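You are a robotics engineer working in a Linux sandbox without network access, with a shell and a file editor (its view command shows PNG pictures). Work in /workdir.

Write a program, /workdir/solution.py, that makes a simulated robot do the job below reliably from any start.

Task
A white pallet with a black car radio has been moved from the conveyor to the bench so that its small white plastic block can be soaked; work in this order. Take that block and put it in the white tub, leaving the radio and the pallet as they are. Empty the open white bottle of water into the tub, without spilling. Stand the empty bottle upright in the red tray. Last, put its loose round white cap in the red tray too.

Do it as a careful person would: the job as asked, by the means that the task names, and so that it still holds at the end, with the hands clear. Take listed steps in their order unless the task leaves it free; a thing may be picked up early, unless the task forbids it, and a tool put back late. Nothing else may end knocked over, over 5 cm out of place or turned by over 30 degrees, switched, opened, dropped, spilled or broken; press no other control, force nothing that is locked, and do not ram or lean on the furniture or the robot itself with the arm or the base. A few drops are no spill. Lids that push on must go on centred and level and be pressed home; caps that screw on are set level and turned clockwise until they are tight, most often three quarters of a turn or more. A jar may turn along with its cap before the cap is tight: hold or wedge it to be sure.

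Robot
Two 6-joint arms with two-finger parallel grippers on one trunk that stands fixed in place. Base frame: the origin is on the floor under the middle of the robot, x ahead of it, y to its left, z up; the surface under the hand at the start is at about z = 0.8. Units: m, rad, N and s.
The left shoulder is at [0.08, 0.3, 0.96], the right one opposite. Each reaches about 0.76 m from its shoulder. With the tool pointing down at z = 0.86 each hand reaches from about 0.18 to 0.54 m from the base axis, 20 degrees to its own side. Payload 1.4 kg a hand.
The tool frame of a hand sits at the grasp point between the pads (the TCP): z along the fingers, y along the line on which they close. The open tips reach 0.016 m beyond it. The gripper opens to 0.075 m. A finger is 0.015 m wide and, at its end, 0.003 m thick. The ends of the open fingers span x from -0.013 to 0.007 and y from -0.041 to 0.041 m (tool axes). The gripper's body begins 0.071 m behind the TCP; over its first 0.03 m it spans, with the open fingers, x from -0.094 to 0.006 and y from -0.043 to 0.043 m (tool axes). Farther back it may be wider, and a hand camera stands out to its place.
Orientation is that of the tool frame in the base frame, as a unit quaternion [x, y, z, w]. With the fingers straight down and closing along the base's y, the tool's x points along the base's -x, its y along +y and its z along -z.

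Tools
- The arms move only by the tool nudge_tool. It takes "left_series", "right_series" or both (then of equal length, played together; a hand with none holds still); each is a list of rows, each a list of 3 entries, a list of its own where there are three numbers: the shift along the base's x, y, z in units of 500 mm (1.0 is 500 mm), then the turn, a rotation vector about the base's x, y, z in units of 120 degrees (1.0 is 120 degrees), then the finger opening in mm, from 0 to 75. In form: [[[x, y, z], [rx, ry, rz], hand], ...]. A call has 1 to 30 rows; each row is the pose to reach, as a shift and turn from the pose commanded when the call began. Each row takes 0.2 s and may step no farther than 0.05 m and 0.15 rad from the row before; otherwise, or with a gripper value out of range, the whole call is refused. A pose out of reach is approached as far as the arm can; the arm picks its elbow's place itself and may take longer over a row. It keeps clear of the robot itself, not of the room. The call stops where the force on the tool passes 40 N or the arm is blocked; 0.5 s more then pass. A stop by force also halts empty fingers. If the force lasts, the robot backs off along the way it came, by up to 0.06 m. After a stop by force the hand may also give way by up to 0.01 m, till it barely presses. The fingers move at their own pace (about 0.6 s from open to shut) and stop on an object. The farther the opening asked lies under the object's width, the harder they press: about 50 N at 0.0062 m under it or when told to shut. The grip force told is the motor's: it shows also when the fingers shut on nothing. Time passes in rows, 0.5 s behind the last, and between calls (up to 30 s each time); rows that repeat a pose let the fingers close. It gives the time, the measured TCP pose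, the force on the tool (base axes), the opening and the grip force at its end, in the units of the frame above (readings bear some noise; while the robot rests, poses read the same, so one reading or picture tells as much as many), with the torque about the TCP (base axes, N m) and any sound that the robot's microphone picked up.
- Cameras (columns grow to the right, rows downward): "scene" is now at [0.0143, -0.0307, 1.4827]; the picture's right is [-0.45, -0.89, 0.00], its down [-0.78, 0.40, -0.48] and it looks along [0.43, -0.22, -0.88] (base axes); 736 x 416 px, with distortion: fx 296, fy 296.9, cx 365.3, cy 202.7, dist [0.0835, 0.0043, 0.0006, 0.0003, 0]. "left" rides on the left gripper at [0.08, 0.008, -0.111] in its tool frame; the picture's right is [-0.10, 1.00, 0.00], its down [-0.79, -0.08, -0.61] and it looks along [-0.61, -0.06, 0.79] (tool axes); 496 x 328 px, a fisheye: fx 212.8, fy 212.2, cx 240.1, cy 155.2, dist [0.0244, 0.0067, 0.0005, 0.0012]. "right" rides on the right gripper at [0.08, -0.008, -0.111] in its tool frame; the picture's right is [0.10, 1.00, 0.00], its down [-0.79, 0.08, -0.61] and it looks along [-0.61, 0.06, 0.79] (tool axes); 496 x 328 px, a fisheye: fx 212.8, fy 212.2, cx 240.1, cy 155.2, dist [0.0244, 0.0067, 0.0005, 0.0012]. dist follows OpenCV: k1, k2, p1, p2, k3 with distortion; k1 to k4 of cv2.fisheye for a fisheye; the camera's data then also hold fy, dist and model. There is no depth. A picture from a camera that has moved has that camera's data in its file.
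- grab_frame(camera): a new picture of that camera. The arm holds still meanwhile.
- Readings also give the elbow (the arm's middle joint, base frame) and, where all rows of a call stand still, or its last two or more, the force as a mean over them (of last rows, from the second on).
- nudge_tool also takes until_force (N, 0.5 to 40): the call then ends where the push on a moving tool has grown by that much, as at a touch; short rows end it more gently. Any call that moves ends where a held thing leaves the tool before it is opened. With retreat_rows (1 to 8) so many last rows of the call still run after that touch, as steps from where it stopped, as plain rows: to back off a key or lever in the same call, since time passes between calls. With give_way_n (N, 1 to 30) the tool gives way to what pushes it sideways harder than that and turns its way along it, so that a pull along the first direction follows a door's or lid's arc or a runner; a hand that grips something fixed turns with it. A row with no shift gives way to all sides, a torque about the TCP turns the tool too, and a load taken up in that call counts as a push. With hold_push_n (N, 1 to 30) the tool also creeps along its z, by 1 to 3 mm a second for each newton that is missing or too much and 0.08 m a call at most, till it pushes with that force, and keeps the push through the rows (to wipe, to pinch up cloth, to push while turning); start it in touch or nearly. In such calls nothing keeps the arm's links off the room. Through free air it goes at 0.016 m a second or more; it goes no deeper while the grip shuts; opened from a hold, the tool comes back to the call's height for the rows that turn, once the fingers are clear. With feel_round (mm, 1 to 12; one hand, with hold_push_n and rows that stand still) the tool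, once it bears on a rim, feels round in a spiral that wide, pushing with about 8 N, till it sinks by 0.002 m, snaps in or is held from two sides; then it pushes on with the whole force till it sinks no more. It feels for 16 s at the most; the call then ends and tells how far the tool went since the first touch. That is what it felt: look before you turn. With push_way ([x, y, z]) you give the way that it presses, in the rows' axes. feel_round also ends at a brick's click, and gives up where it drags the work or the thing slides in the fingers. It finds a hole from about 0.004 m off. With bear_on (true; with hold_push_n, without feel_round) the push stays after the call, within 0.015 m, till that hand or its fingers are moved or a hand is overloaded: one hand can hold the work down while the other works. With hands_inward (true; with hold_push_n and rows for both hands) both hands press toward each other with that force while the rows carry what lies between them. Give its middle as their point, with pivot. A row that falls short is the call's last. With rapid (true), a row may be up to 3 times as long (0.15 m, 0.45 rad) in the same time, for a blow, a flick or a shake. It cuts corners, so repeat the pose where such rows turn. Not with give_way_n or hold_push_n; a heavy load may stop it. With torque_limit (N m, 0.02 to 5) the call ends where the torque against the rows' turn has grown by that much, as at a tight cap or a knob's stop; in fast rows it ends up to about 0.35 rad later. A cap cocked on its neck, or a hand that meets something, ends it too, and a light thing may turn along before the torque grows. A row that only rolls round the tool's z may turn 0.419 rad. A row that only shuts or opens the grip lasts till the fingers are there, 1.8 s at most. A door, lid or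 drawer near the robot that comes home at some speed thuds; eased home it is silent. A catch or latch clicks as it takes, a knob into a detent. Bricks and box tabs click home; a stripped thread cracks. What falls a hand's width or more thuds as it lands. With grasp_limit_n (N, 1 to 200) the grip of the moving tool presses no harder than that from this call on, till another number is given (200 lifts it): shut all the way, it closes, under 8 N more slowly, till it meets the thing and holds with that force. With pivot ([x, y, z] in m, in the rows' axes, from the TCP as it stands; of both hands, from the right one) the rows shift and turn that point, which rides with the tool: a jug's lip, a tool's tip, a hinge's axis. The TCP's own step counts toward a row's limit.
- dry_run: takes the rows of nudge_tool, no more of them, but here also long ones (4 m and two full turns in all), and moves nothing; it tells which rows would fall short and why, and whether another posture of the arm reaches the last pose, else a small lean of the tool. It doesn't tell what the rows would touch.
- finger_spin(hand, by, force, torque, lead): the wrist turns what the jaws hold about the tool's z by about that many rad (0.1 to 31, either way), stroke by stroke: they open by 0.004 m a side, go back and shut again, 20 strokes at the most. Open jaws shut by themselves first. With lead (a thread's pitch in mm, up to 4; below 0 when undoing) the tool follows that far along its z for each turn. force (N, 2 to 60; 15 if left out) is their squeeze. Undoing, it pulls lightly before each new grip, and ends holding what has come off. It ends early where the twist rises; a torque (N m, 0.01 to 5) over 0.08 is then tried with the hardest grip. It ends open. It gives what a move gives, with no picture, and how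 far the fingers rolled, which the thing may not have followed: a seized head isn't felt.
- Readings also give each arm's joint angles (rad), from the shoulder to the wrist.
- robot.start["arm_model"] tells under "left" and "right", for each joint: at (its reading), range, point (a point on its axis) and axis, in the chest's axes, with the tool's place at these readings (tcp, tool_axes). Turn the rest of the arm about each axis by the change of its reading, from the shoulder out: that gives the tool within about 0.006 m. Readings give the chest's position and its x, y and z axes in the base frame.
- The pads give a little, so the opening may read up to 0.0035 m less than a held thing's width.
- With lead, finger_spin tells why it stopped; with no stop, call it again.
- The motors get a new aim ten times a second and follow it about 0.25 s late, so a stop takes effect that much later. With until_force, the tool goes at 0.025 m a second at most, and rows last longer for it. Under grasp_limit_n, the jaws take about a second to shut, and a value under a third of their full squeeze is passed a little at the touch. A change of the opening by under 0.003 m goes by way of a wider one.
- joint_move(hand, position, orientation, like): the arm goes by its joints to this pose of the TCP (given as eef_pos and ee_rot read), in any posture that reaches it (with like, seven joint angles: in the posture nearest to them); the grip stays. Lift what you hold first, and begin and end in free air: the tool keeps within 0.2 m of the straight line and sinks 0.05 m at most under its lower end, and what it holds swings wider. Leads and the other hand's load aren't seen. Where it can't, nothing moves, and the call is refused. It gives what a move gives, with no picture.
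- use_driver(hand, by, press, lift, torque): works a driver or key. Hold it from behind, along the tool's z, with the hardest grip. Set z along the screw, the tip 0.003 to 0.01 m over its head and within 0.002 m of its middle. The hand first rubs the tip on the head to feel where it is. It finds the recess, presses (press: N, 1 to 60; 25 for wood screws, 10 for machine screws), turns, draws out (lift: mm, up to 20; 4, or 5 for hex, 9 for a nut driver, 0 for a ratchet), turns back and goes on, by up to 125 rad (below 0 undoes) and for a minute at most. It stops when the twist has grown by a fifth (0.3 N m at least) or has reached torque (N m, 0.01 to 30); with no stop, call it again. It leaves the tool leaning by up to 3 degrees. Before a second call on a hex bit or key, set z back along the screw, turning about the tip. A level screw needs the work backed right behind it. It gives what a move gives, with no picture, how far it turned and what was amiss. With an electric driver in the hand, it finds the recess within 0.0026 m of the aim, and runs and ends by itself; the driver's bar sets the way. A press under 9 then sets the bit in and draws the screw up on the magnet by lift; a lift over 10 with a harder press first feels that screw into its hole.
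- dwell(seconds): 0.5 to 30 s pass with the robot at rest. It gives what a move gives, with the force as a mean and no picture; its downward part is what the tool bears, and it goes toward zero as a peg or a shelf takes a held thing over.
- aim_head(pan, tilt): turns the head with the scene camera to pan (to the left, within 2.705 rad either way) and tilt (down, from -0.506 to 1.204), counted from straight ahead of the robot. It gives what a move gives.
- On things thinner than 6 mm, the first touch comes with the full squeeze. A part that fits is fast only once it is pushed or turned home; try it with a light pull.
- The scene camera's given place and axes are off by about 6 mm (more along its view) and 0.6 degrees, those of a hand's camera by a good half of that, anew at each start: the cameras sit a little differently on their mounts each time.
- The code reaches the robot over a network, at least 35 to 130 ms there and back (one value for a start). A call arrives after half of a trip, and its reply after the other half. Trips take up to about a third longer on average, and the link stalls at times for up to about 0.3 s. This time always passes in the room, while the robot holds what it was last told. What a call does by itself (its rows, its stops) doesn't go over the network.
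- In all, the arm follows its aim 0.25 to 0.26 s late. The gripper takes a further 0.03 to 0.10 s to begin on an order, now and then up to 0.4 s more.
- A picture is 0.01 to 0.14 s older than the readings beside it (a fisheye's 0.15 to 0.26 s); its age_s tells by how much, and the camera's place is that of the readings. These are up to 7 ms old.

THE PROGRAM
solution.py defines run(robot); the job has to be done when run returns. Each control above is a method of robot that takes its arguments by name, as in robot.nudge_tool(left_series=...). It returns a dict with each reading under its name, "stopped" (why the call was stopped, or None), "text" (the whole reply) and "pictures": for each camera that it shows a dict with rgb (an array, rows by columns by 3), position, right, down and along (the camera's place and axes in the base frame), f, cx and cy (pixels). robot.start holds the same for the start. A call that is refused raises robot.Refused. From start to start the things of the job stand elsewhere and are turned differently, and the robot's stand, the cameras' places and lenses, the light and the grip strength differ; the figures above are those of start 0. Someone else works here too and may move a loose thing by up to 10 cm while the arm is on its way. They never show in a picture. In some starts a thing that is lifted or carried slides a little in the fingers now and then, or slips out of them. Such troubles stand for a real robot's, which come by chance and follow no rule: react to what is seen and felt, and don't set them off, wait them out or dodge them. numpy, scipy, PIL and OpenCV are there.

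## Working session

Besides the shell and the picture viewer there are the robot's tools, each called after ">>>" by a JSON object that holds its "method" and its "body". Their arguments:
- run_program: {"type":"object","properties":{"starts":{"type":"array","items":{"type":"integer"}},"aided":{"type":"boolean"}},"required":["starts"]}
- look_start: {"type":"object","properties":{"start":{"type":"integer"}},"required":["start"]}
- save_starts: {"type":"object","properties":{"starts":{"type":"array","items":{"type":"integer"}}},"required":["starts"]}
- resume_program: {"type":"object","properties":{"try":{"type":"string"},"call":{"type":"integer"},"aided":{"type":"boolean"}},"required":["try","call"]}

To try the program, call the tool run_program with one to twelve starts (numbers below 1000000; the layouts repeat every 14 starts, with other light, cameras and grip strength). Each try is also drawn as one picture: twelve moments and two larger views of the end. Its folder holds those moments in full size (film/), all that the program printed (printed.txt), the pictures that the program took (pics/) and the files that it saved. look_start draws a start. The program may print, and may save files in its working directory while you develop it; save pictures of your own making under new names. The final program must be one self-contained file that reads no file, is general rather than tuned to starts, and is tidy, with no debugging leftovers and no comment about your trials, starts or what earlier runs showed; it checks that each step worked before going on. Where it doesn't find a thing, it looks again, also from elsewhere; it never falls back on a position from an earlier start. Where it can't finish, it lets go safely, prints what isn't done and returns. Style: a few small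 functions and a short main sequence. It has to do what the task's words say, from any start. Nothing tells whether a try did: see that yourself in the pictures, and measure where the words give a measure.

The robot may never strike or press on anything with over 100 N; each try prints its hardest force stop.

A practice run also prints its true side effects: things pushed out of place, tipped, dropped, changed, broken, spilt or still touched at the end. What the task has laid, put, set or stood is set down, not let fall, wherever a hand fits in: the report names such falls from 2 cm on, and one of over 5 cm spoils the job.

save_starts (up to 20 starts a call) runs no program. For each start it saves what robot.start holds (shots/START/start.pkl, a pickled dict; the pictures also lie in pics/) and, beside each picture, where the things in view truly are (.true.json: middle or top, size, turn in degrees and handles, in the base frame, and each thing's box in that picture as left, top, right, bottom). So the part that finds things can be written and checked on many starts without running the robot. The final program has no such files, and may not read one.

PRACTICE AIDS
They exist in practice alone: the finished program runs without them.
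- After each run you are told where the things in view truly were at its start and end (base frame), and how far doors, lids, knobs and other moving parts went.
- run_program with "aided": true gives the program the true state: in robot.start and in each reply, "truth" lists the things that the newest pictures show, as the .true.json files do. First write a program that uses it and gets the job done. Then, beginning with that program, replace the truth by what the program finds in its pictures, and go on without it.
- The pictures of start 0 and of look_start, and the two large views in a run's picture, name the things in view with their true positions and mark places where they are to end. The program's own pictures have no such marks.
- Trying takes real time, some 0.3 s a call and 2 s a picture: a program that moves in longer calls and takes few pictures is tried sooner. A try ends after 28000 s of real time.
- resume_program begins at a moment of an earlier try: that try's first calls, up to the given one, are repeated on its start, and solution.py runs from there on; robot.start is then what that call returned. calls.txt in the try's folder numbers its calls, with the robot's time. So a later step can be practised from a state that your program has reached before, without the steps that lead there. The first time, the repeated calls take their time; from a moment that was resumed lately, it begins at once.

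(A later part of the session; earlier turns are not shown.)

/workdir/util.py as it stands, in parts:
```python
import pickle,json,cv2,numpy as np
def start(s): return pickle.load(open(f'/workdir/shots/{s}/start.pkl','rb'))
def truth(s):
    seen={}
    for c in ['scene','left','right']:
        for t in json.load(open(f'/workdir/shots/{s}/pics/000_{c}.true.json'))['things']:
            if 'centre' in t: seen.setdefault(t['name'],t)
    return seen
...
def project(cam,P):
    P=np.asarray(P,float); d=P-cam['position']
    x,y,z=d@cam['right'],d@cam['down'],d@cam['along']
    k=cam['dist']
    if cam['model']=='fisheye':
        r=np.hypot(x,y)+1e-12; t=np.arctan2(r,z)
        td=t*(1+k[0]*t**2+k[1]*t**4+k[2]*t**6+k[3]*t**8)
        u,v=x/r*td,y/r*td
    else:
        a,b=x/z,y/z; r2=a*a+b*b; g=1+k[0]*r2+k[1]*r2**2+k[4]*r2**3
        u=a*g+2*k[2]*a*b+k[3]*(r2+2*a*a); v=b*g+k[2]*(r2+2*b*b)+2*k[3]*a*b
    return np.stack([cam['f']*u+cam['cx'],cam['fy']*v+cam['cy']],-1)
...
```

```bash
cd /workdir; cat > /tmp/a.py <<'E'
import sys; sys.path.insert(0,'/workdir')
from util import *
from scipy.spatial.transform import Rotation as Rot
log=pickle.load(open('runs/003_start13/log.pkl','rb'))
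out=[]
for n,ax,off in (('a',0,0),('b',0,0),('d',1,-0.02),('c',1,-0.02)):
    cam,p,q,w=log[n]; R=Rot.from_quat(q).as_matrix()
    print(n,(cam['position']-p)@R)
    res=0.00045
    A,Z=np.meshgrid(np.arange(-0.14,0.14,res),np.arange(-0.30,0.04,res),indexing='ij')
    T=np.zeros(A.shape+(3,)); T[...,ax]=A; T[...,2]=Z; T[...,1-ax]=off
    uv=project(cam,T@R.T+p).astype(np.float32)
    im=cv2.remap(cam['rgb'],uv[...,0],uv[...,1],cv2.INTER_CUBIC)[:,:,::-1]
    im=np.uint8(255*(im/255.)**0.6).copy()
    for a in np.arange(-0.14,0.141,0.02):
        r=int((a+0.14)/res); cv2.line(im,(0,r),(im.shape[1],r),(0,200,255) if abs(a)>1e-6 else (0,0,255),1); cv2.putText(im,f'{a*1000:.0f}',(2,r),0,.4,(255,0,0))
    for a in np.arange(-0.30,0.041,0.02):
        r=int((a+0.30)/res); cv2.line(im,(r,0),(r,im.shape[0]),(0,200,255) if abs(a)>1e-6 else (0,0,255),1); cv2.putText(im,f'{a*1000:.0f}',(r,12),0,.4,(255,0,0))
    out.append(im)
cv2.imwrite('v/a.png',np.vstack([np.hstack(out[:2]),np.hstack(out[2:])]))
E
python3 /tmp/a.py
```

```text
a [ 0.10993816  0.39488287 -0.08657056]
b [ 0.11196609  0.39716877 -0.08865085]
d [-0.39498745  0.10719409 -0.08598653]
c [-0.39468434  0.10687717 -0.08878292]
```

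View /workdir/v/a.png

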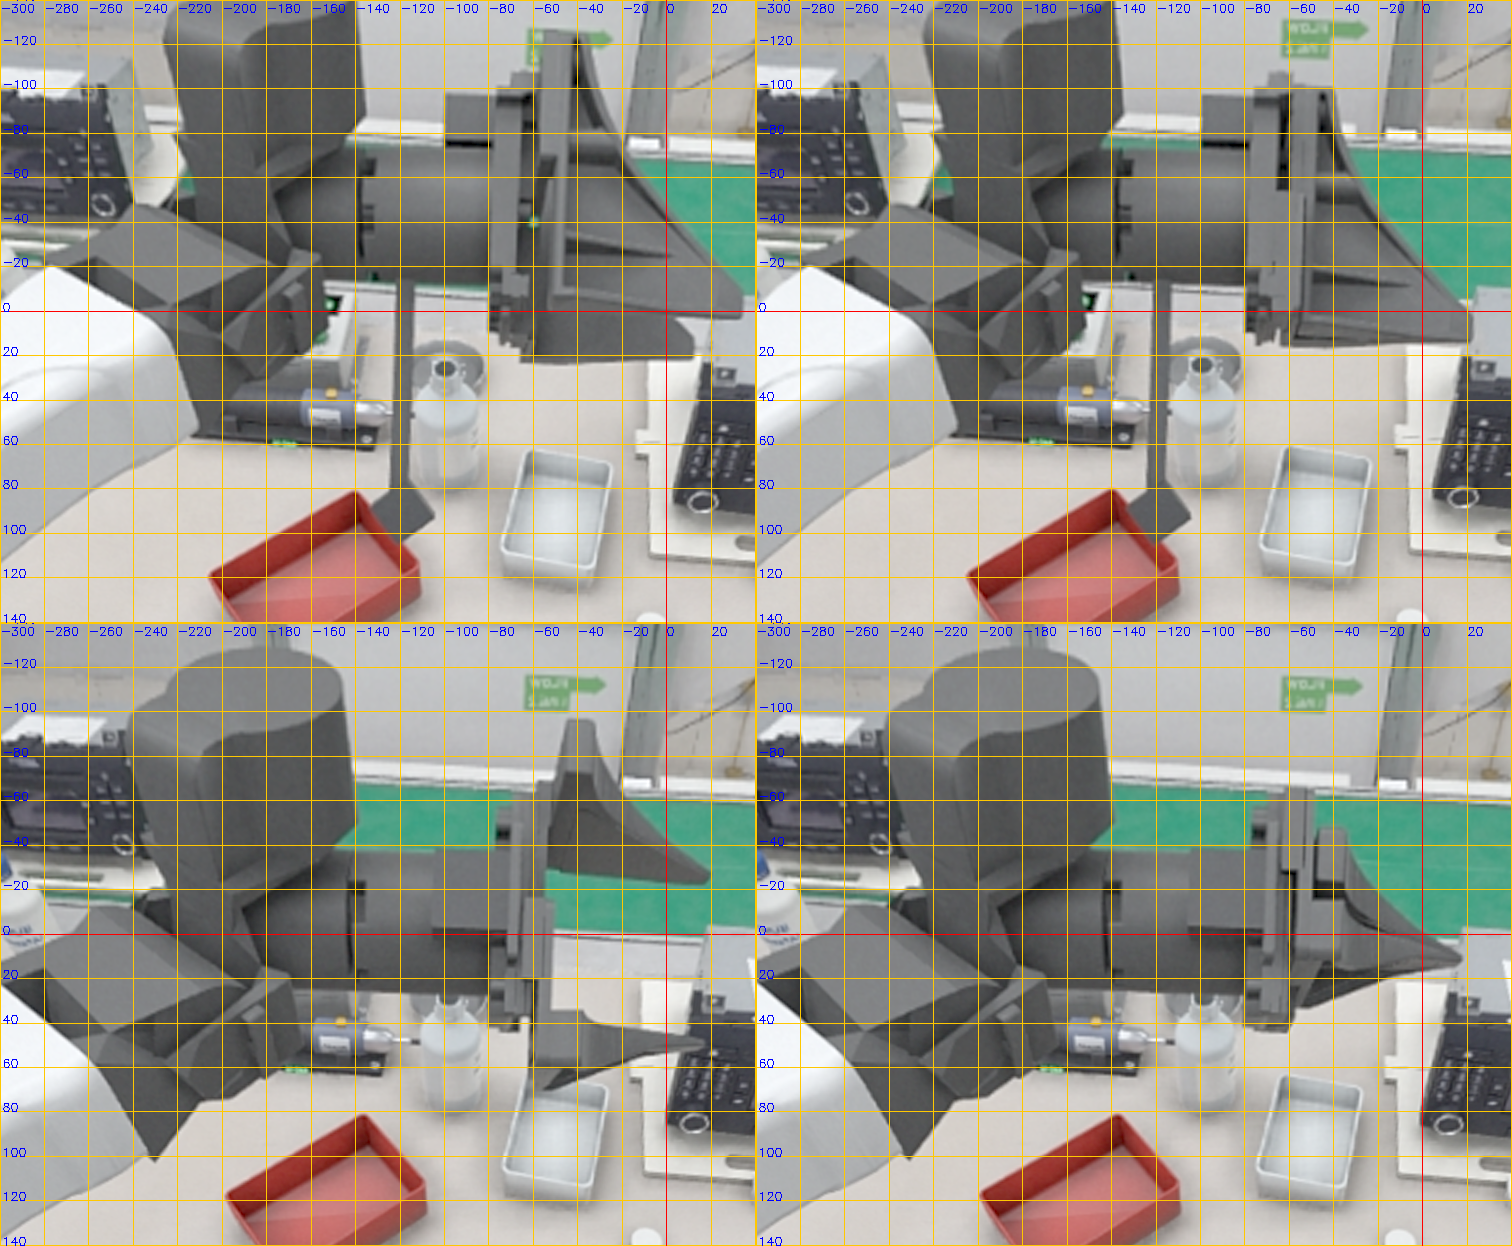

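```bash
cd /workdir; cat > plan0.py <<'E'
import numpy as np
from scipy.spatial.transform import Rotation as Rot
from util import truth
UP=np.array([0,0,1.])
def tool(heading, lean):
    h,l=np.broadcast_arrays(heading,lean)
    return Rot.from_euler('ZY',np.stack([h,180-l],-1).reshape(-1,2),degrees=True).as_matrix()
def posture(side,P,R):
    base=np.array([0.06,0.3 if side=='left' else -0.3,0.96])
    W=P+R@np.array([-0.0436,0,-0.1665])
    az=np.arctan2(W[:,1]-base[1],W[:,0]-base[0])
    f=np.c_[np.cos(az),np.sin(az),0*az]; n=np.cross(UP,f)
    z=R[:,:,2]; b=-R[:,:,0]
    dot=lambda a,b:(a*b).sum(-1)
    yaw=np.arcsin(np.clip(dot(z,n),-1,1)); p=np.arctan2(-z[:,2],dot(z,f))
    w=f*np.sin(p)[:,None]+UP*np.cos(p)[:,None]
    roll=np.arctan2(dot(b,np.cross(w,z)),dot(b,w))
    K=W-0.074*np.cross(n,w)
    r=dot(K-base,f)-0.02; h=K[:,2]-base[2]; d=np.hypot(r,h)
    L1,L2=0.264,0.2523
    up=np.arctan2(h,r)+np.arccos(np.clip((L1**2+d**2-L2**2)/(2*L1*d),-1,1))
    fore=np.arctan2(L1*np.sin(up)-h,r-L1*np.cos(up))
    j4=p-fore-0.240; j3=fore+up+0.240
    E=base+f*(0.02+L1*np.cos(up))[:,None]+UP*(L1*np.sin(up))[:,None]
    slack=np.min([1.536-abs(j4),1.536-abs(yaw),2.06-abs(roll),(L1+L2-d)*10,3.054-j3],0)
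    balls=np.stack([W+0.03*w,W+0.055*w,(W+K)/2,K,.75*K+.25*E,.5*K+.5*E],1)
    return slack,balls,np.c_[az,np.pi/2-up,j3,j4,yaw,roll,d]
ARM_R=np.array([.04,.04,.04,.045,.04,.04])
def hand_balls(w):
    B=[]
    for z,xs,r in((0.013,(-.009,.003),.003),(0,(.002,-.014),.005),(-.01,(.001,-.022),.006),(-.02,(0,-.017,-.034),.007),(-.03,(-.002,-.02,-.04),.009),(-.04,(-.004,-.03,-.055),.011),(-.052,(-.006,-.033,-.06,-.082),.013)):
        B+=[(x,s*(w/2+r-.001),z,r) for x in xs for s in(-1,1)]
    B+=[(x,y,-.07,.015) for x in(-.008,-.044,-.08) for y in(-.03,0,.03)]+[(-.083,0,-.09,.015)]
    B+=[(-.044,0,z,.032) for z in(-.1,-.13,-.167)]
    B+=[(x,0,-.122,.01) for x in(.01,.035,.06)]+[(.087,0,-.121,.02)]
    return np.array(B)
def local(Q,c,yaw):
    d=Q[...,:2]-c[:2]; a=np.radians(yaw)
    return d[...,0]*np.cos(a)+d[...,1]*np.sin(a),-d[...,0]*np.sin(a)+d[...,1]*np.cos(a)
def rect(u,v,a,b):
    x,y=abs(u)-a/2,abs(v)-b/2
    return np.hypot(np.maximum(x,0),np.maximum(y,0))+np.minimum(np.maximum(x,y),0)
def prism(d,h): return np.hypot(np.maximum(d,0),np.maximum(h,0))+np.minimum(np.maximum(d,h),0)
def sdf(Q,obs):
    z=Q[...,2]-0.8; D=z+0.012
    for k,(c,yaw,size) in obs.items():
        u,v=local(Q,np.array(c),yaw)
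        if k in('tub','tray'): d=prism(abs(rect(u,v,size[0]-.003,size[1]-.003))-.0015,z-size[2])
        elif k=='bottle': d=np.minimum(prism(np.hypot(u,v)-.03,z-.115),prism(np.hypot(u,v)-.015,z-.148))
        else: d=prism(rect(u,v,*size[:2]),z-size[2])
        D=np.minimum(D,d)
    return D
def clearance(side,P,R,w,obs,extra=None):
    slack,balls,q=posture(side,P,R)
    B=hand_balls(w)
    if extra is not None: B=np.vstack([B,extra])
    Q=np.concatenate([P[:,None]+np.einsum('nij,kj->nki',R,B[:,:3]),balls],1)
    return (sdf(Q,obs)-np.r_[B[:,3],ARM_R]).min(1),slack,q
def layout(s):
    T=truth(s); g=lambda n:(np.array(T[n]['centre']),T[n]['yaw'],T[n]['size'])
    o=dict(tub=g('sponge tub'),tray=g('reject tray'),bottle=g('rinse water bottle'),cap=g('lid'))
    c=o['cap'][0]
    o['radio']=(c+[.125+.015,.14,0],0,(.04,.26,.16)); o['radio2']=(c+[.125+.1,.14,0],0,(.2,.18,.14))
    o['driver']=(c+[.217,-.37,0],0,(.07,.22,.052)); o['box']=(c+[.32,-.42,0],0,(.1,.22,.08));o['dish']=(c+[.29,-.225,0],0,(.08,.08,.02))
    return o,g('small white edge block')
def grid(*a): return [x.ravel() for x in np.meshgrid(*a,indexing='ij')]
if __name__=='__main__':
  np.set_printoptions(precision=3,suppress=True,linewidth=200)
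  for s in range(14):
    o,b=layout(s)
    l=np.arange(15,50,5.); R=tool(0,l); P=np.tile(b[0]+[0,0,.01],(len(l),1))
    c,sl,q=clearance('left',P,R,.07,{k:v for k,v in o.items()})
    if s<2: print(s,'pick block',l,c,sl)
    for side in('left','right'):
        h,l,u,v=grid(np.arange(-120,121,10.),np.arange(10,51,5.),np.arange(-.03,.031,.01),np.arange(-.02,.021,.01))
        t=o['tub']; a=np.radians(t[1]); P=np.c_[t[0][0]+u*np.cos(a)-v*np.sin(a),t[0][1]+u*np.sin(a)+v*np.cos(a),0*u+.826]
        c,sl,q=clearance(side,P,tool(h,l),.058,o)
        sc=np.where(sl>.08,c-abs(l-30)*1e-4,-1); i=sc.argmax()
        print(s,side,'place block h',h[i],'lean',l[i],'uv',round(u[i],2),round(v[i],2),'clear %.3f slack %.2f'%(c[i],sl[i]),end=' | ')
    print()
  for s in range(14):
    o,b=layout(s); bt=o.pop('bottle')
    for lean in(55,62,70):
        h=np.arange(-40,121,5.); R=tool(h,lean); P=np.tile(bt[0]*[1,1,0]+[0,0,.888],(len(h),1))
        c,sl,q=clearance('right',P,R,.075,o)
        i=np.where(sl>.1,c,-1).argmax(); ok=h[(sl>.1)&(c>.012)]
        print(s,lean,'best h',h[i],'clear %.3f'%c[i],'ok',(ok.min(),ok.max()) if len(ok) else None,end=' | ')
    print()
E
python3 plan0.py | sed 's/np.float64//g'
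```

```text
0 pick block [15. 20. 25. 30. 35. 40. 45.] [-0.031 -0.024 -0.017 -0.01  -0.002  0.006  0.014] [0.853 0.991 1.13  1.194 1.092 0.995 0.905]
0 left place block h 0.0 lean 40.0 uv 0.02 -0.02 clear 0.003 slack 0.13 | 0 right place block h 50.0 lean 30.0 uv 0.0 0.0 clear 0.005 slack 0.29 | 
1 pick block [15. 20. 25. 30. 35. 40. 45.] [-0.031 -0.024 -0.017 -0.01  -0.002  0.006  0.014] [1.002 1.077 0.976 0.879 0.785 0.695 0.61 ]
1 left place block h -60.0 lean 30.0 uv -0.01 0.0 clear 0.003 slack 0.39 | 1 right place block h 50.0 lean 30.0 uv 0.0 0.0 clear 0.011 slack 0.71 | 
2 left place block h -70.0 lean 30.0 uv 0.0 0.0 clear 0.019 slack 0.99 | 2 right place block h 110.0 lean 25.0 uv 0.0 0.0 clear 0.019 slack 0.35 | 
3 left place block h -50.0 lean 40.0 uv 0.01 0.0 clear 0.004 slack 0.11 | 3 right place block h 70.0 lean 30.0 uv 0.01 0.0 clear 0.009 slack 0.19 | 
4 left place block h 0.0 lean 30.0 uv 0.0 0.0 clear 0.018 slack 0.19 | 4 right place block h 0.0 lean 30.0 uv 0.0 0.0 clear 0.018 slack 1.19 | 
5 left place block h -70.0 lean 30.0 uv 0.0 0.0 clear 0.018 slack 0.35 | 5 right place block h 110.0 lean 30.0 uv 0.0 0.0 clear 0.018 slack 0.51 | 
6 left place block h 70.0 lean 25.0 uv 0.0 0.0 clear 0.019 slack 0.08 | 6 right place block h 70.0 lean 25.0 uv 0.0 0.0 clear 0.019 slack 0.78 | 
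7 left place block h -70.0 lean 30.0 uv 0.0 0.0 clear 0.013 slack 0.13 | 7 right place block h 80.0 lean 30.0 uv 0.0 0.0 clear 0.015 slack 0.61 | 
8 left place block h -70.0 lean 35.0 uv 0.0 0.0 clear 0.010 slack 0.22 | 8 right place block h 70.0 lean 35.0 uv -0.01 0.0 clear 0.008 slack 0.15 | 
9 left place block h -20.0 lean 40.0 uv 0.0 0.0 clear 0.014 slack 0.11 | 9 right place block h -20.0 lean 30.0 uv 0.0 0.0 clear 0.018 slack 0.90 | 
10 left place block h -90.0 lean 30.0 uv 0.0 0.0 clear 0.018 slack 0.93 | 10 right place block h 90.0 lean 30.0 uv 0.0 0.0 clear 0.018 slack 0.61 | 
11 left place block h -70.0 lean 35.0 uv -0.01 0.0 clear 0.008 slack 0.10 | 11 right place block h 80.0 lean 35.0 uv 0.0 0.0 clear 0.014 slack 0.11 | 
12 left place block h -80.0 lean 30.0 uv 0.0 0.0 clear 0.016 slack 0.33 | 12 right place block h 90.0 lean 25.0 uv 0.0 0.0 clear 0.019 slack 0.51 | 
13 left place block h -70.0 lean 30.0 uv 0.0 0.0 clear 0.015 slack 0.15 | 13 right place block h 70.0 lean 30.0 uv -0.01 0.0 clear 0.009 slack 0.09 | 
0 55 best h 70.0 clear 0.048 ok ((-40.0), (90.0)) | 0 62 best h -30.0 clear 0.043 ok ((-40.0), (85.0)) | 0 70 best h -40.0 clear 0.040 ok ((-40.0), (85.0)) | 
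1 55 best h -35.0 clear 0.041 ok ((-40.0), (100.0)) | 1 62 best h -30.0 clear 0.041 ok ((-40.0), (85.0)) | 1 70 best h -25.0 clear 0.038 ok ((-40.0), (85.0)) | 
2 55 best h 65.0 clear 0.047 ok ((-35.0), (75.0)) | 2 62 best h 65.0 clear 0.045 ok ((-15.0), (80.0)) | 2 70 best h 60.0 clear 0.040 ok ((-10.0), (75.0)) | 
3 55 best h -35.0 clear 0.033 ok ((-40.0), (70.0)) | 3 62 best h 40.0 clear 0.031 ok ((-40.0), (50.0)) | 3 70 best h 35.0 clear 0.029 ok ((-25.0), (45.0)) | 
4 55 best h -5.0 clear 0.031 ok ((-35.0), (70.0)) | 4 62 best h -5.0 clear 0.015 ok ((-40.0), (60.0)) | 4 70 best h 55.0 clear 0.009 ok None | 
5 55 best h -25.0 clear 0.041 ok ((-40.0), (75.0)) | 5 62 best h -25.0 clear 0.027 ok ((-35.0), (20.0)) | 5 70 best h 15.0 clear 0.023 ok ((-25.0), (15.0)) | 
6 55 best h 40.0 clear 0.039 ok ((20.0), (40.0)) | 6 62 best h 55.0 clear 0.054 ok ((30.0), (60.0)) | 6 70 best h 50.0 clear 0.040 ok ((40.0), (70.0)) | 
7 55 best h -20.0 clear 0.042 ok ((-40.0), (90.0)) | 7 62 best h -15.0 clear 0.039 ok ((-30.0), (60.0)) | 7 70 best h -10.0 clear 0.038 ok ((-20.0), (55.0)) | 
8 55 best h -10.0 clear 0.036 ok ((-30.0), (70.0)) | 8 62 best h 0.0 clear 0.037 ok ((-25.0), (60.0)) | 8 70 best h 5.0 clear 0.038 ok ((-10.0), (60.0)) | 
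9 55 best h -40.0 clear -0.006 ok None | 9 62 best h 45.0 clear 0.041 ok ((25.0), (45.0)) | 9 70 best h 45.0 clear 0.040 ok ((-20.0), (55.0)) | 
10 55 best h -40.0 clear 0.014 ok None | 10 62 best h 25.0 clear 0.057 ok ((15.0), (40.0)) | 10 70 best h 20.0 clear 0.040 ok ((0.0), (45.0)) | 
11 55 best h 30.0 clear 0.044 ok ((15.0), (30.0)) | 11 62 best h 40.0 clear 0.051 ok ((-5.0), (50.0)) | 11 70 best h 40.0 clear 0.040 ok ((-10.0), (55.0)) | 
12 55 best h 35.0 clear 0.048 ok ((-5.0), (50.0)) | 12 62 best h 35.0 clear 0.036 ok ((-10.0), (50.0)) | 12 70 best h 40.0 clear 0.033 ok ((30.0), (50.0)) | 
13 55 best h 70.0 clear 0.043 ok ((-35.0), (75.0)) | 13 62 best h 70.0 clear 0.036 ok ((-20.0), (80.0)) | 13 70 best h 70.0 clear 0.033 ok ((65.0), (80.0)) | 
```

```bash
cd /workdir; cat > /tmp/b.py <<'E'
import sys; sys.path.insert(0,'/workdir')
from plan0 import *
for s in range(14):
    o,b=layout(s); o.pop('bottle'); t=o['tub'][0]
    for lean,top in((62,120),(62,135),(70,120),(70,135)):
        mu,rel=grid(np.arange(-180,180,10.),np.r_[np.arange(-150,-29,10.),np.arange(30,151,10.)])
        m=np.c_[np.cos(np.radians(mu)),np.sin(np.radians(mu)),0*mu]
        R0=tool(mu+rel,lean); u=tool(0,lean)[0].T@UP
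        extra=np.array([[*(u*k),.032] for k in(-.07,-.04,-.01,.015)])
        res=[]
        for H in np.arange(.06,.2,.01):
            ok=np.ones(len(mu),bool); sl=np.full(len(mu),9.)
            for th in(top,top-20,top-40,top-60):
                R=Rot.from_rotvec(np.cross(UP,m)*np.radians(th)).as_matrix()@R0
                lip=np.c_[t[0]+0*mu,t[1]+0*mu,0*mu+.8+H]-m*0.01
                P=lip-R@u*0.06
                c,k,q=clearance('right',P,R,.06,o,extra)
                if th==top: q0=q
                ok&=(c>.012)&(k>.08); sl=np.minimum(sl,k)
            if ok.any():
                i=np.where(ok,sl,-1).argmax(); print(s,lean,top,'H %.2f n %d mu %d rel %d sl %.2f'%(H,ok.sum(),mu[i],rel[i],sl[i]),end=' | '); break
        else: print(s,lean,top,None,end=' | ')
    print()
E
python3 /tmp/b.py
```

```text
0 62 120 H 0.13 n 4 mu 110 rel -30 sl 0.32 | 0 62 135 H 0.16 n 1 mu 110 rel -30 sl 0.10 | 0 70 120 H 0.12 n 6 mu 100 rel -40 sl 0.53 | 0 70 135 H 0.11 n 1 mu -30 rel 60 sl 0.08 | 
1 62 120 H 0.13 n 11 mu 110 rel -40 sl 0.41 | 1 62 135 H 0.11 n 1 mu -40 rel 40 sl 0.11 | 1 70 120 H 0.12 n 1 mu 80 rel -70 sl 0.14 | 1 70 135 H 0.11 n 4 mu -40 rel 40 sl 0.25 | 
2 62 120 H 0.12 n 8 mu -50 rel 30 sl 0.43 | 2 62 135 H 0.10 n 2 mu -40 rel 30 sl 0.18 | 2 70 120 H 0.12 n 10 mu -40 rel 30 sl 0.55 | 2 70 135 H 0.10 n 2 mu -40 rel 30 sl 0.31 | 
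3 62 120 H 0.12 n 9 mu 100 rel -40 sl 0.38 | 3 62 135 H 0.11 n 3 mu -50 rel 40 sl 0.14 | 3 70 120 H 0.12 n 11 mu 100 rel -40 sl 0.53 | 3 70 135 H 0.10 n 2 mu 100 rel -40 sl 0.27 | 
4 62 120 H 0.12 n 2 mu -30 rel 50 sl 0.24 | 4 62 135 H 0.11 n 4 mu -60 rel 30 sl 0.22 | 4 70 120 H 0.12 n 6 mu -30 rel 50 sl 0.33 | 4 70 135 H 0.10 n 2 mu -40 rel 40 sl 0.24 | 
5 62 120 H 0.12 n 13 mu -60 rel 30 sl 0.46 | 5 62 135 H 0.10 n 2 mu -60 rel 30 sl 0.22 | 5 70 120 H 0.12 n 16 mu -50 rel 30 sl 0.54 | 5 70 135 H 0.10 n 4 mu -50 rel 30 sl 0.31 | 
6 62 120 H 0.13 n 13 mu 120 rel -30 sl 0.43 | 6 62 135 H 0.11 n 5 mu 120 rel -30 sl 0.19 | 6 70 120 H 0.13 n 20 mu 120 rel -30 sl 0.57 | 6 70 135 H 0.11 n 10 mu 120 rel -30 sl 0.33 | 
7 62 120 H 0.12 n 11 mu 110 rel -30 sl 0.44 | 7 62 135 H 0.10 n 3 mu 110 rel -30 sl 0.20 | 7 70 120 H 0.12 n 18 mu 110 rel -30 sl 0.56 | 7 70 135 H 0.10 n 7 mu 110 rel -30 sl 0.34 | 
8 62 120 H 0.12 n 6 mu 110 rel -50 sl 0.25 | 8 62 135 H 0.17 n 1 mu -160 rel -80 sl 0.13 | 8 70 120 H 0.12 n 11 mu 100 rel -50 sl 0.38 | 8 70 135 H 0.10 n 2 mu 110 rel -40 sl 0.19 | 
9 62 120 H 0.12 n 6 mu -50 rel 40 sl 0.33 | 9 62 135 H 0.10 n 1 mu -50 rel 40 sl 0.11 | 9 70 120 H 0.12 n 11 mu -50 rel 40 sl 0.46 | 9 70 135 H 0.10 n 3 mu -50 rel 40 sl 0.25 | 
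10 62 120 H 0.12 n 13 mu 130 rel -30 sl 0.45 | 10 62 135 H 0.10 n 3 mu 130 rel -30 sl 0.22 | 10 70 120 H 0.12 n 17 mu 120 rel -40 sl 0.50 | 10 70 135 H 0.10 n 7 mu 130 rel -30 sl 0.34 | 
11 62 120 H 0.12 n 12 mu 110 rel -40 sl 0.36 | 11 62 135 H 0.10 n 2 mu 110 rel -30 sl 0.20 | 11 70 120 H 0.12 n 14 mu 100 rel -50 sl 0.44 | 11 70 135 H 0.10 n 5 mu 110 rel -30 sl 0.30 | 
12 62 120 H 0.12 n 5 mu 110 rel -30 sl 0.42 | 12 62 135 H 0.10 n 1 mu 110 rel -30 sl 0.18 | 12 70 120 H 0.12 n 8 mu 110 rel -30 sl 0.56 | 12 70 135 H 0.10 n 4 mu 110 rel -30 sl 0.32 | 
13 62 120 H 0.12 n 10 mu 100 rel -50 sl 0.28 | 13 62 135 H 0.17 n 1 mu -160 rel -80 sl 0.12 | 13 70 120 H 0.12 n 13 mu 100 rel -50 sl 0.42 | 13 70 135 H 0.10 n 4 mu 100 rel -50 sl 0.22 | 
```

```bash
cd /workdir; cat > exp_base.py <<'E'
import numpy as np, time, pickle
from scipy.spatial.transform import Rotation as Rot, Slerp
UP=np.array([0,0,1.])
np.set_printoptions(precision=3,suppress=True,linewidth=200)
LOG=[]
def tool(heading, lean, roll=0):
    return Rot.from_euler('ZYZ',[heading,180-lean,roll],degrees=True)
class A:
    def __init__(s, robot, side):
        s.robot, s.side = robot, side; s.r = robot.start; s.w=75
    def pose(s):
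        return np.array(s.r[s.side+'_eef_pos']), Rot.from_quat(s.r[s.side+'_ee_rot'])
    def path(s, poses, w=None, step=0.025, turn=0.1, hold=0, **kw):
        if w is not None: s.w=w
        p0,R0=s.pose(); pts=[]; a,Ra=p0,R0
        for p,R in poses:
            p=np.array(p); rv=(R*Ra.inv()).as_rotvec()
            n=int(max(1,np.ceil(max(np.linalg.norm(p-a)/step,np.linalg.norm(rv)/turn))))
            pts+=[(a+(p-a)*k/n,Rot.from_rotvec(rv*k/n)*Ra) for k in range(1,n+1)]; a,Ra=p,R
        pts+=[pts[-1]]*hold
        for i in range(0,len(pts),30):
            rows=[[list((p-p0)/0.5),list((R*R0.inv()).as_rotvec()/np.radians(120)),s.w] for p,R in pts[i:i+30]]
            s.r=s.robot.nudge_tool(**{s.side+'_series':rows},**kw); p0,R0=pts[i:i+30][-1]
        p1,R1=s.pose()
        print(s.side,s.r['clock'],'err',np.round((p1-p)*1000,1),np.round((R1*R.inv()).as_rotvec(degrees=True),1),s.r['stopped'],s.r[s.side+'_contact_force'],s.r[s.side+'_width'],s.r[s.side+'_gripper_force'],[l for l in s.r['text'].split('\n') if 'sound' in l or 'hear' in l or 'short' in l])
    def go(s,p,R,w=None,**kw): s.path([(p,R)],w,**kw)
    def snap(s,cam,tag=''):
        r=s.robot.grab_frame(camera=cam); T={t['name']:t for t in r.get('truth',[]) if 'radio' not in t['name'] and 'centre' in t}
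        LOG.append(dict(tag=tag,cam=cam,pic=r['pictures'][cam],p=s.r[s.side+'_eef_pos'],q=s.r[s.side+'_ee_rot'],w=s.r[s.side+'_width'],j=s.r[s.side+'_joint angles'],T=T))
        pickle.dump(LOG,open('log.pkl','wb'))
        return T
E
cat exp_base.py > solution.py; cat >> solution.py <<'E'
def run(robot):
    L,Rr=A(robot,'left'),A(robot,'right')
    L.path([([0.36,0.3,0.98],tool(0,10)),([0.3,0.55,1.05],tool(45,40))])
    Rr.path([([0.38,-0.3,0.98],tool(0,10)),([0.3,-0.55,1.05],tool(-45,40))])
    robot.aim_head(pan=0,tilt=0.95)
    T=Rr.snap('scene')
    b=np.array(T['rinse water bottle']['centre']); t=np.array(T['sponge tub']['centre'])
    R=tool(40,65); g=np.r_[b[:2],0.888]; d=np.array([np.cos(.7),np.sin(.7),0])
    Rr.go(g-0.09*d+[0,0,.09],R)
    Rr.snap('right')
    Rr.go(g-0.07*d+[0,0,.02],R)
    Rr.snap('right')
    Rr.go(g-0.04*d,R)
    Rr.snap('right')
    Rr.go(g+0.004*d,R,step=.01)
    Rr.snap('right')
    Rr.go(*Rr.pose(),w=0,grasp_limit_n=40,hold=4)
    print(Rr.snap('right')['rinse water bottle'])
    Rr.go(g+[0,0,.09],R,step=.015)
    print(Rr.snap('right')['rinse water bottle'])
    u=R.inv().apply(UP); mu=np.radians(110); m=np.array([np.cos(mu),np.sin(mu),0])
    def at(th):
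        Q=Rot.from_rotvec(np.cross(UP,m)*np.radians(th))*tool(np.interp(th,[0,135],[50,72]),65)
        return np.r_[t[:2],np.interp(th,[0,60,90,135],[1.03,.96,.93,.915])]-m*0.01-Q.apply(u)*.06,Q
    last=0
    for th in(30,50,60,70,80,90,100,110,120,130):
        Rr.path([at(a) for a in np.arange(last+2.5,th+.1,2.5)],hold=8); last=th
        T=Rr.snap('right',th); print(th,T.get('rinse water bottle'),T.get('sponge tub')); Rr.snap('scene',th)
    print(Rr.r['text'])
    Rr.path([at(a) for a in np.arange(125,-1,-5)])
    Rr.snap('right');Rr.snap('scene')
E
```

```text
(no output)
```

>>> {"method": "run_program", "body": {"starts": [2], "aided": true}}

```text
start 2: the program ran to its end; ended at 63 s after 49 calls; force stops 0; side effects: reject tray was pushed out of place; water bottle is still touched; picture: runs/004_start2/film.png
truly, at the start (base frame, m): small white edge block middle [0.522, 0.242, 0.809], turned -90.0 degrees; sponge tub middle [0.459, 0.011, 0.82], turned -163.0 degrees; rinse water bottle middle [0.627, -0.091, 0.874], turned 90.0 degrees; reject tray top [0.434, -0.194, 0.804], turned 171.0 degrees; lid middle [0.45, 0.11, 0.808], turned -90.0 degrees; reject tray middle [0.434, -0.194, 0.827], turned 171.0 degrees; radio back key middle [0.571, 0.276, 0.844], slid to -0.0 (shut 0.0, open 0.001); radio test key middle [0.58, 0.337, 0.888], slid to -0.0 (shut 0.0, open 0.001); radio seek key middle [0.57, 0.25, 0.844], slid to -0.0 (shut 0.0, open 0.001); radio disc key middle [0.582, 0.337, 0.904], slid to -0.0 (shut 0.0, open 0.001); radio am key middle [0.584, 0.337, 0.92], slid to -0.0 (shut 0.0, open 0.001); radio aux key middle [0.584, 0.356, 0.904], slid to -0.0 (shut 0.0, open 0.001); radio tone key middle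 [0.571, 0.224, 0.844], slid to -0.0 (shut 0.0, open 0.001); radio fm key middle [0.586, 0.356, 0.92], slid to -0.0 (shut 0.0, open 0.001); radio power key middle [0.588, 0.346, 0.936], slid to -0.0 (shut 0.0, open 0.001); radio lower right soft key middle [0.577, 0.188, 0.881], slid to -0.0 (shut 0.0, open 0.001)
truly, at the end (base frame, m): small white edge block middle [0.522, 0.242, 0.809], turned -90.0 degrees; sponge tub middle [0.457, 0.019, 0.82], turned -161.0 degrees; rinse water bottle middle [0.467, 0.001, 0.934], turned 69.0 degrees; reject tray top [0.487, -0.2, 0.804], turned 170.0 degrees; lid middle [0.45, 0.11, 0.808], turned -90.0 degrees; reject tray middle [0.487, -0.2, 0.827], turned 170.0 degrees; radio number three key middle [0.587, 0.138, 0.921], slid to -0.0 (shut 0.0, open 0.001); radio number six key middle [0.585, 0.138, 0.907], slid to -0.0 (shut 0.0, open 0.001); radio number two key middle [0.585, 0.153, 0.921], slid to -0.0 (shut 0.0, open 0.001); radio eject key middle [0.588, 0.153, 0.936], slid to -0.0 (shut 0.0, open 0.001); radio number five key middle [0.584, 0.153, 0.908], slid to -0.0 (shut 0.0, open 0.001); radio tuning knob middle [0.57, 0.152, 0.854], turned to 0.0 degrees (shut 0.0, open 300.0); radio upper right soft key middle [0.58, 0.188, 0.902], slid to -0.0 (shut 0.0, open 0.001); radio lower right soft key middle [0.577, 0.188, 0.881], slid to -0.0 (shut 0.0, open 0.001); screwdriver bit middle [0.667, -0.132, 0.831], turned to -0.0 degrees (shut 0.0, open 360.0); radio tone key middle [0.571, 0.224, 0.844], slid to -0.0 (shut 0.0, open 0.001)
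truly, parts that move: radio back key slides from 0 (shut) to 1 (open) mm: -0 at the start, -0 to -0 on the way, -0 at the end; radio test key slides from 0 (shut) to 1 (open) mm: -0 at the start, -0 to -0 on the way, -0 at the end; radio seek key slides from 0 (shut) to 1 (open) mm: -0 at the start, -0 to -0 on the way, -0 at the end; radio disc key slides from 0 (shut) to 1 (open) mm: -0 at the start, -0 to -0 on the way, -0 at the end; radio am key slides from 0 (shut) to 1 (open) mm: -0 at the start, -0 to -0 on the way, -0 at the end; radio aux key slides from 0 (shut) to 1 (open) mm: -0 at the start, -0 to -0 on the way, -0 at the end; radio tone key slides from 0 (shut) to 1 (open) mm: -0 at the start, -0 to -0 on the way, -0 at the end; radio fm key slides from 0 (shut) to 1 (open) mm: -0 at the start, -0 to -0 on the way, -0 at the end
_z': [0.8, 0.84]}
right 47.2 err [ 2.4 -0.8  5.6] [ 0.3 -1.1  0.3] None [-1.4, -2.4, 0.5] 0.059 30.6 []
100 {'name': 'rinse water bottle', 'centre': [0.499, -0.074, 0.935], 'size': [0.06, 0.06, 0.148], 'yaw': 7.0, 'tilt': 97, 'foot_top_z': [0.888, 0.981]} {'name': 'sponge tub', 'centre': [0.459, 0.011, 0.82], 'size': [0.13, 0.09, 0.04], 'yaw': -163.0, 'tilt': 0, 'foot_top_z': [0.8, 0.84]}
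right 50.9 err [ 0.9 -0.7  3.4] [-0.3 -0.9 -0.1] None [-0.2, -2.2, -0.5] 0.0586 41.0 []
110 {'name': 'rinse water bottle', 'centre': [0.497, -0.071, 0.943], 'size': [0.06, 0.06, 0.148], 'yaw': -17.0, 'tilt': 107, 'foot_top_z': [0.885, 1.001]} {'name': 'sponge tub', 'centre': [0.459, 0.011, 0.82], 'size': [0.13, 0.09, 0.04], 'yaw': -163.0, 'tilt': 0, 'foot_top_z': [0.8, 0.84]}
right 54.1 err [ 0.9 -0.3  1.4] [ 0.  -0.2  0.2] None [-2.0, -4.5, -0.2] 0.0586 41.1 []
120 {'name': 'rinse water bottle', 'centre': [0.497, -0.065, 0.951], 'size': [0.06, 0.06, 0.148], 'yaw': -33.0, 'tilt': 116, 'foot_top_z': [0.885, 1.016]} {'name': 'sponge tub', 'centre': [0.459, 0.011, 0.82], 'size': [0.13, 0.09, 0.04], 'yaw': -163.0, 'tilt': 0, 'foot_top_z': [0.8, 0.84]}
right 57.3 err [1.7 1.3 1.8] [ 0.1 -0.4 -0.3] None [-0.1, 1.0, 0.5] 0.0586 41.1 []
130 {'name': 'rinse water bottle', 'centre': [0.496, -0.056, 0.959], 'size': [0.06, 0.06, 0.148], 'yaw': -43.0, 'tilt': 126, 'foot_top_z': [0.887, 1.032]} {'name': 'sponge tub', 'centre': [0.459, 0.011, 0.82], 'size': [0.13, 0.09, 0.04], 'yaw': -163.0, 'tilt': 0, 'foot_top_z': [0.8, 0.84]}
clock: 57.3
left_eef_pos: [0.2983, 0.5473, 1.0495]
left_ee_rot: [-0.358, 0.87, 0.133, 0.312]
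left_contact_force: [-0.7, -0.6, -0.9]
left_mean force: [-0.49, -0.7, -0.55]
left_torque: [-0.03, 0.06, -0.03]
left_width: 0.075
left_gripper_force: 0.0
left_joint angles: [-0.805, -0.169, 0.0, 1.812, 0.81, 1.564, -0.023]
left_elbow: [0.0429, 0.2819, 1.22]
right_eef_pos: [0.4798, -0.0403, 0.957]
right_ee_rot: [0.673, -0.423, 0.606, 0.02]
right_contact_force: [-0.1, 1.0, 0.5]
right_mean force: [0.18, 0.24, 0.59]
right_torque: [0.09, 0.08, 0.03]
right_width: 0.0586
right_gripper_force: 41.1
right_joint angles: [0.909, 0.869, 0.0, 1.323, 0.707, 2.866, -1.295]
right_elbow: [0.196, -0.1251, 1.1302]
right joints allow a turn about the tool's z of: [3.491, -0.698]
chest position: [-0.0, 0.0, 0.9601]
chest axes: [[1.0, 0.0, 0.0], [0.0, 1.0, 0.0], [0.0, 0.0, 1.0]]
head pan, tilt: [0.002, 0.948]
right 63.2 err [-2.4  0.3 -7.6] [-2.2  0.5  0.2] None [5.0, 3.4, -0.6] 0.0586 41.5 []
```

```bash
cd /workdir; sed -e "s/'name': 'rinse water bottle', //; s/'size': \[[^]]*\], //g; s/'name': 'sponge tub', //" runs/004_start2/printed.txt | head -32 | cut -c1-220; python3 -c "
from util import *
L=pickle.load(open('runs/004_start2/log.pkl','rb'))
print([(i,l['cam'],l['tag']) for i,l in enumerate(L)])
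H=[l['pic']['rgb'][:,:,::-1] for l in L if l['cam']=='right']
H=[H[i] for i in (0,1,2,3,4,5,7,9,11,13,15,16)]
cv2.imwrite('v/a.png',np.vstack([np.hstack(H[3*i:3*i+3]) for i in range(4)]))
"
```

```text
left 3.8 err [-2.5 -4.2 -2.4] [-0.1  0.9 -0.2] None [0.8, -1.1, -0.8] 0.075 0.1 []
right 7.3 err [ 0.2 -0.7 -0.7] [-0.2  0.4  0.2] None [3.3, -2.8, 2.6] 0.075 0.1 []
right 13.2 err [-4.  -2.3 -0.6] [ 0.7  0.4 -0.8] None [-4.1, -1.7, -0.2] 0.075 0.2 []
right 14.5 err [3.  2.1 6. ] [ 0.3 -0.4  0.5] None [-0.3, -1.5, 1.9] 0.075 0.2 []
right 15.5 err [ 3.3 -1.7  9.1] [-0.5 -1.5  0.1] None [-7.7, -3.1, 2.1] 0.075 0.0 []
right 17.2 err [ 2.9 -0.2  9.1] [ 0.5 -1.4  0.3] None [-6.3, -2.1, 4.3] 0.075 0.0 []
right 19.5 err [0.5 1.  1. ] [-0.1 -0.  -0.2] None [-6.3, -1.9, 4.5] 0.0601 37.0 []
{'centre': [0.642, -0.089, 0.874], 'yaw': 62.0, 'tilt': 0, 'foot_top_z': [0.8, 0.948]}
right 21.4 err [-15.6  -2.7 -56.1] [-1.9  7.4 -0. ] None [0.1, 0.0, -6.1] 0.0594 33.7 []
{'centre': [0.617, -0.095, 0.894], 'yaw': 59.0, 'tilt': 6, 'foot_top_z': [0.817, 0.972]}
right 27.4 err [ 1.  -1.3 18.5] [1.4 0.  1.9] None [-4.0, -2.5, -3.6] 0.0592 32.1 []
30 {'centre': [0.482, -0.037, 0.935], 'yaw': 75.0, 'tilt': 25, 'foot_top_z': [0.85, 1.02]} {'centre': [0.459, 0.011, 0.82], 'yaw': -163.0, 'tilt': 0, 'foot_top_z': [0.8, 0.84]}
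right 31.4 err [1.  3.4 2.9] [ 0.8 -0.5  1.9] None [-2.7, -3.0, -2.9] 0.0592 31.8 []
50 {'centre': [0.488, -0.053, 0.913], 'yaw': 73.0, 'tilt': 46, 'foot_top_z': [0.832, 0.994]} {'centre': [0.459, 0.011, 0.82], 'yaw': -163.0, 'tilt': 0, 'foot_top_z': [0.8, 0.84]}
right 34.5 err [ 1.   1.1 -0.5] [0.5 0.2 0.5] None [-2.1, -2.3, -2.6] 0.0592 32.2 []
60 {'centre': [0.491, -0.063, 0.909], 'yaw': 68.0, 'tilt': 56, 'foot_top_z': [0.834, 0.984]} {'centre': [0.459, 0.011, 0.82], 'yaw': -163.0, 'tilt': 0, 'foot_top_z': [0.8, 0.84]}
right 37.7 err [-0.8 -0.2 -1.4] [ 0.3 -0.1  0.2] None [-3.0, -3.4, -2.3] 0.0592 32.1 []
70 {'centre': [0.491, -0.07, 0.91], 'yaw': 61.0, 'tilt': 66, 'foot_top_z': [0.844, 0.976]} {'centre': [0.459, 0.011, 0.82], 'yaw': -163.0, 'tilt': 0, 'foot_top_z': [0.8, 0.84]}
right 40.9 err [ 1.4  0.7 -1. ] [0.1 0.  0.3] None [-2.4, -4.2, -2.3] 0.0592 31.6 []
80 {'centre': [0.496, -0.073, 0.914], 'yaw': 50.0, 'tilt': 76, 'foot_top_z': [0.858, 0.97]} {'centre': [0.459, 0.011, 0.82], 'yaw': -163.0, 'tilt': 0, 'foot_top_z': [0.8, 0.84]}
right 44.1 err [1.5 0.8 1.9] [0.5 0.1 0.9] None [-2.4, -3.7, -2.9] 0.0592 31.7 []
90 {'centre': [0.497, -0.073, 0.92], 'yaw': 34.0, 'tilt': 86, 'foot_top_z': [0.875, 0.964]} {'centre': [0.459, 0.011, 0.82], 'yaw': -163.0, 'tilt': 0, 'foot_top_z': [0.8, 0.84]}
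right 47.2 err [ 2.4 -0.8  5.6] [ 0.3 -1.1  0.3] None [-1.4, -2.4, 0.5] 0.059 30.6 []
100 {'centre': [0.499, -0.074, 0.935], 'yaw': 7.0, 'tilt': 97, 'foot_top_z': [0.888, 0.981]} {'centre': [0.459, 0.011, 0.82], 'yaw': -163.0, 'tilt': 0, 'foot_top_z': [0.8, 0.84]}
right 50.9 err [ 0.9 -0.7  3.4] [-0.3 -0.9 -0.1] None [-0.2, -2.2, -0.5] 0.0586 41.0 []
110 {'centre': [0.497, -0.071, 0.943], 'yaw': -17.0, 'tilt': 107, 'foot_top_z': [0.885, 1.001]} {'centre': [0.459, 0.011, 0.82], 'yaw': -163.0, 'tilt': 0, 'foot_top_z': [0.8, 0.84]}
right 54.1 err [ 0.9 -0.3  1.4] [ 0.  -0.2  0.2] None [-2.0, -4.5, -0.2] 0.0586 41.1 []
120 {'centre': [0.497, -0.065, 0.951], 'yaw': -33.0, 'tilt': 116, 'foot_top_z': [0.885, 1.016]} {'centre': [0.459, 0.011, 0.82], 'yaw': -163.0, 'tilt': 0, 'foot_top_z': [0.8, 0.84]}
right 57.3 err [1.7 1.3 1.8] [ 0.1 -0.4 -0.3] None [-0.1, 1.0, 0.5] 0.0586 41.1 []
130 {'centre': [0.496, -0.056, 0.959], 'yaw': -43.0, 'tilt': 126, 'foot_top_z': [0.887, 1.032]} {'centre': [0.459, 0.011, 0.82], 'yaw': -163.0, 'tilt': 0, 'foot_top_z': [0.8, 0.84]}
clock: 57.3
left_eef_pos: [0.2983, 0.5473, 1.0495]
[(0, 'scene', ''), (1, 'right', ''), (2, 'right', ''), (3, 'right', ''), (4, 'right', ''), (5, 'right', ''), (6, 'right', ''), (7, 'right', 30), (8, 'scene', 30), (9, 'right', 50), (10, 'scene', 50), (11, 'right', 60), (12, 'scene', 60), (13, 'right', 70), (14, 'scene', 70), (15, 'right', 80), (16, 'scene', 80), (17, 'right', 90), (18, 'scene', 90), (19, 'right', 100), (20, 'scene', 100), (21, 'right', 110), (22, 'scene', 110), (23, 'right', 120), (24, 'scene', 120), (25, 'right', 130), (26, 'scene', 130), (27, 'right', ''), (28, 'scene', '')]
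```

View /workdir/v/a.png

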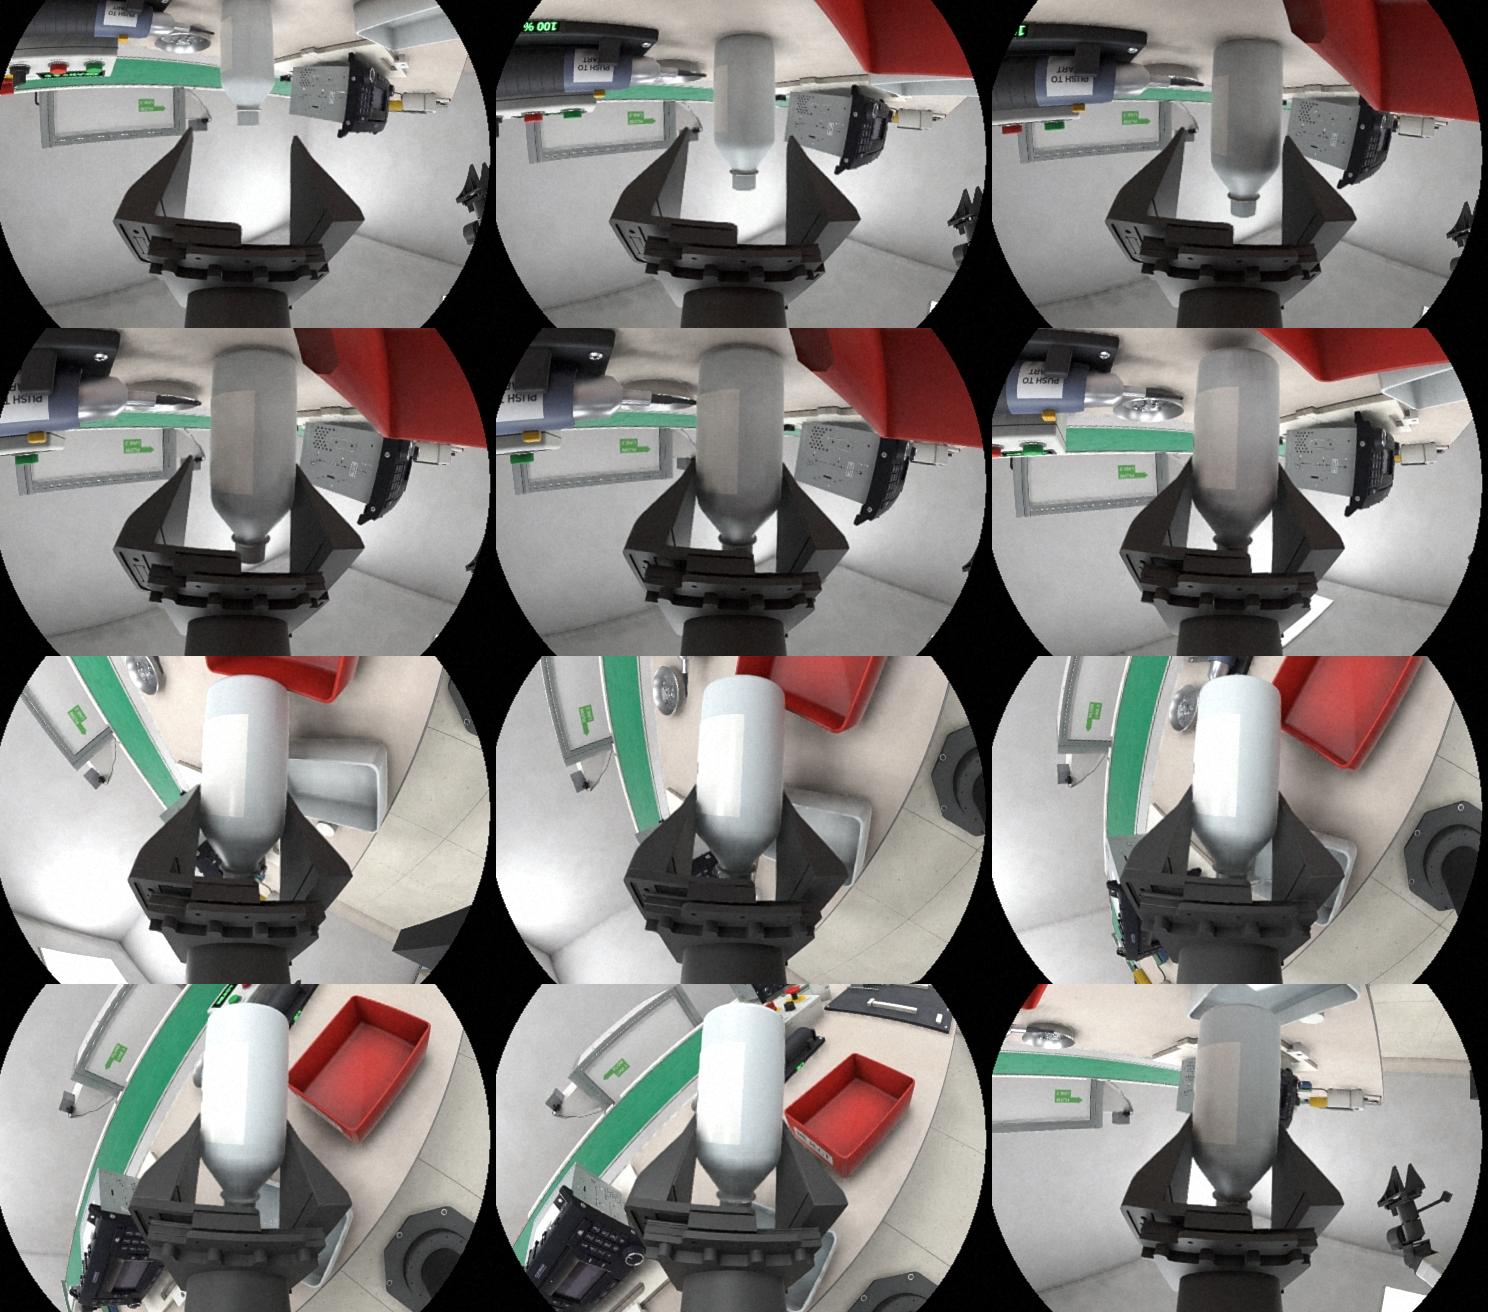

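```bash
cd /workdir; python3 -c "
from util import *
L=pickle.load(open('runs/004_start2/log.pkl','rb'))
H=[]
for l in L:
    if l['cam']=='scene':
        im=cv2.resize(l['pic']['rgb'][160:250,330:425,::-1],None,fx=4,fy=4,interpolation=cv2.INTER_CUBIC); cv2.putText(im,str(l['tag']),(5,25),0,.8,(0,0,255),2); H.append(im)
cv2.imwrite('v/a.png',np.vstack([np.hstack(H[4*i:4*i+4]) for i in range(3)]))
"; ls runs/004_start2/film
```

```text
00_0s.png
01_9s.png
02_14s.png
03_27s.png
04_32s.png
05_35s.png
06_41s.png
07_44s.png
08_51s.png
09_57s.png
10_63s.png
11_63s.png
```

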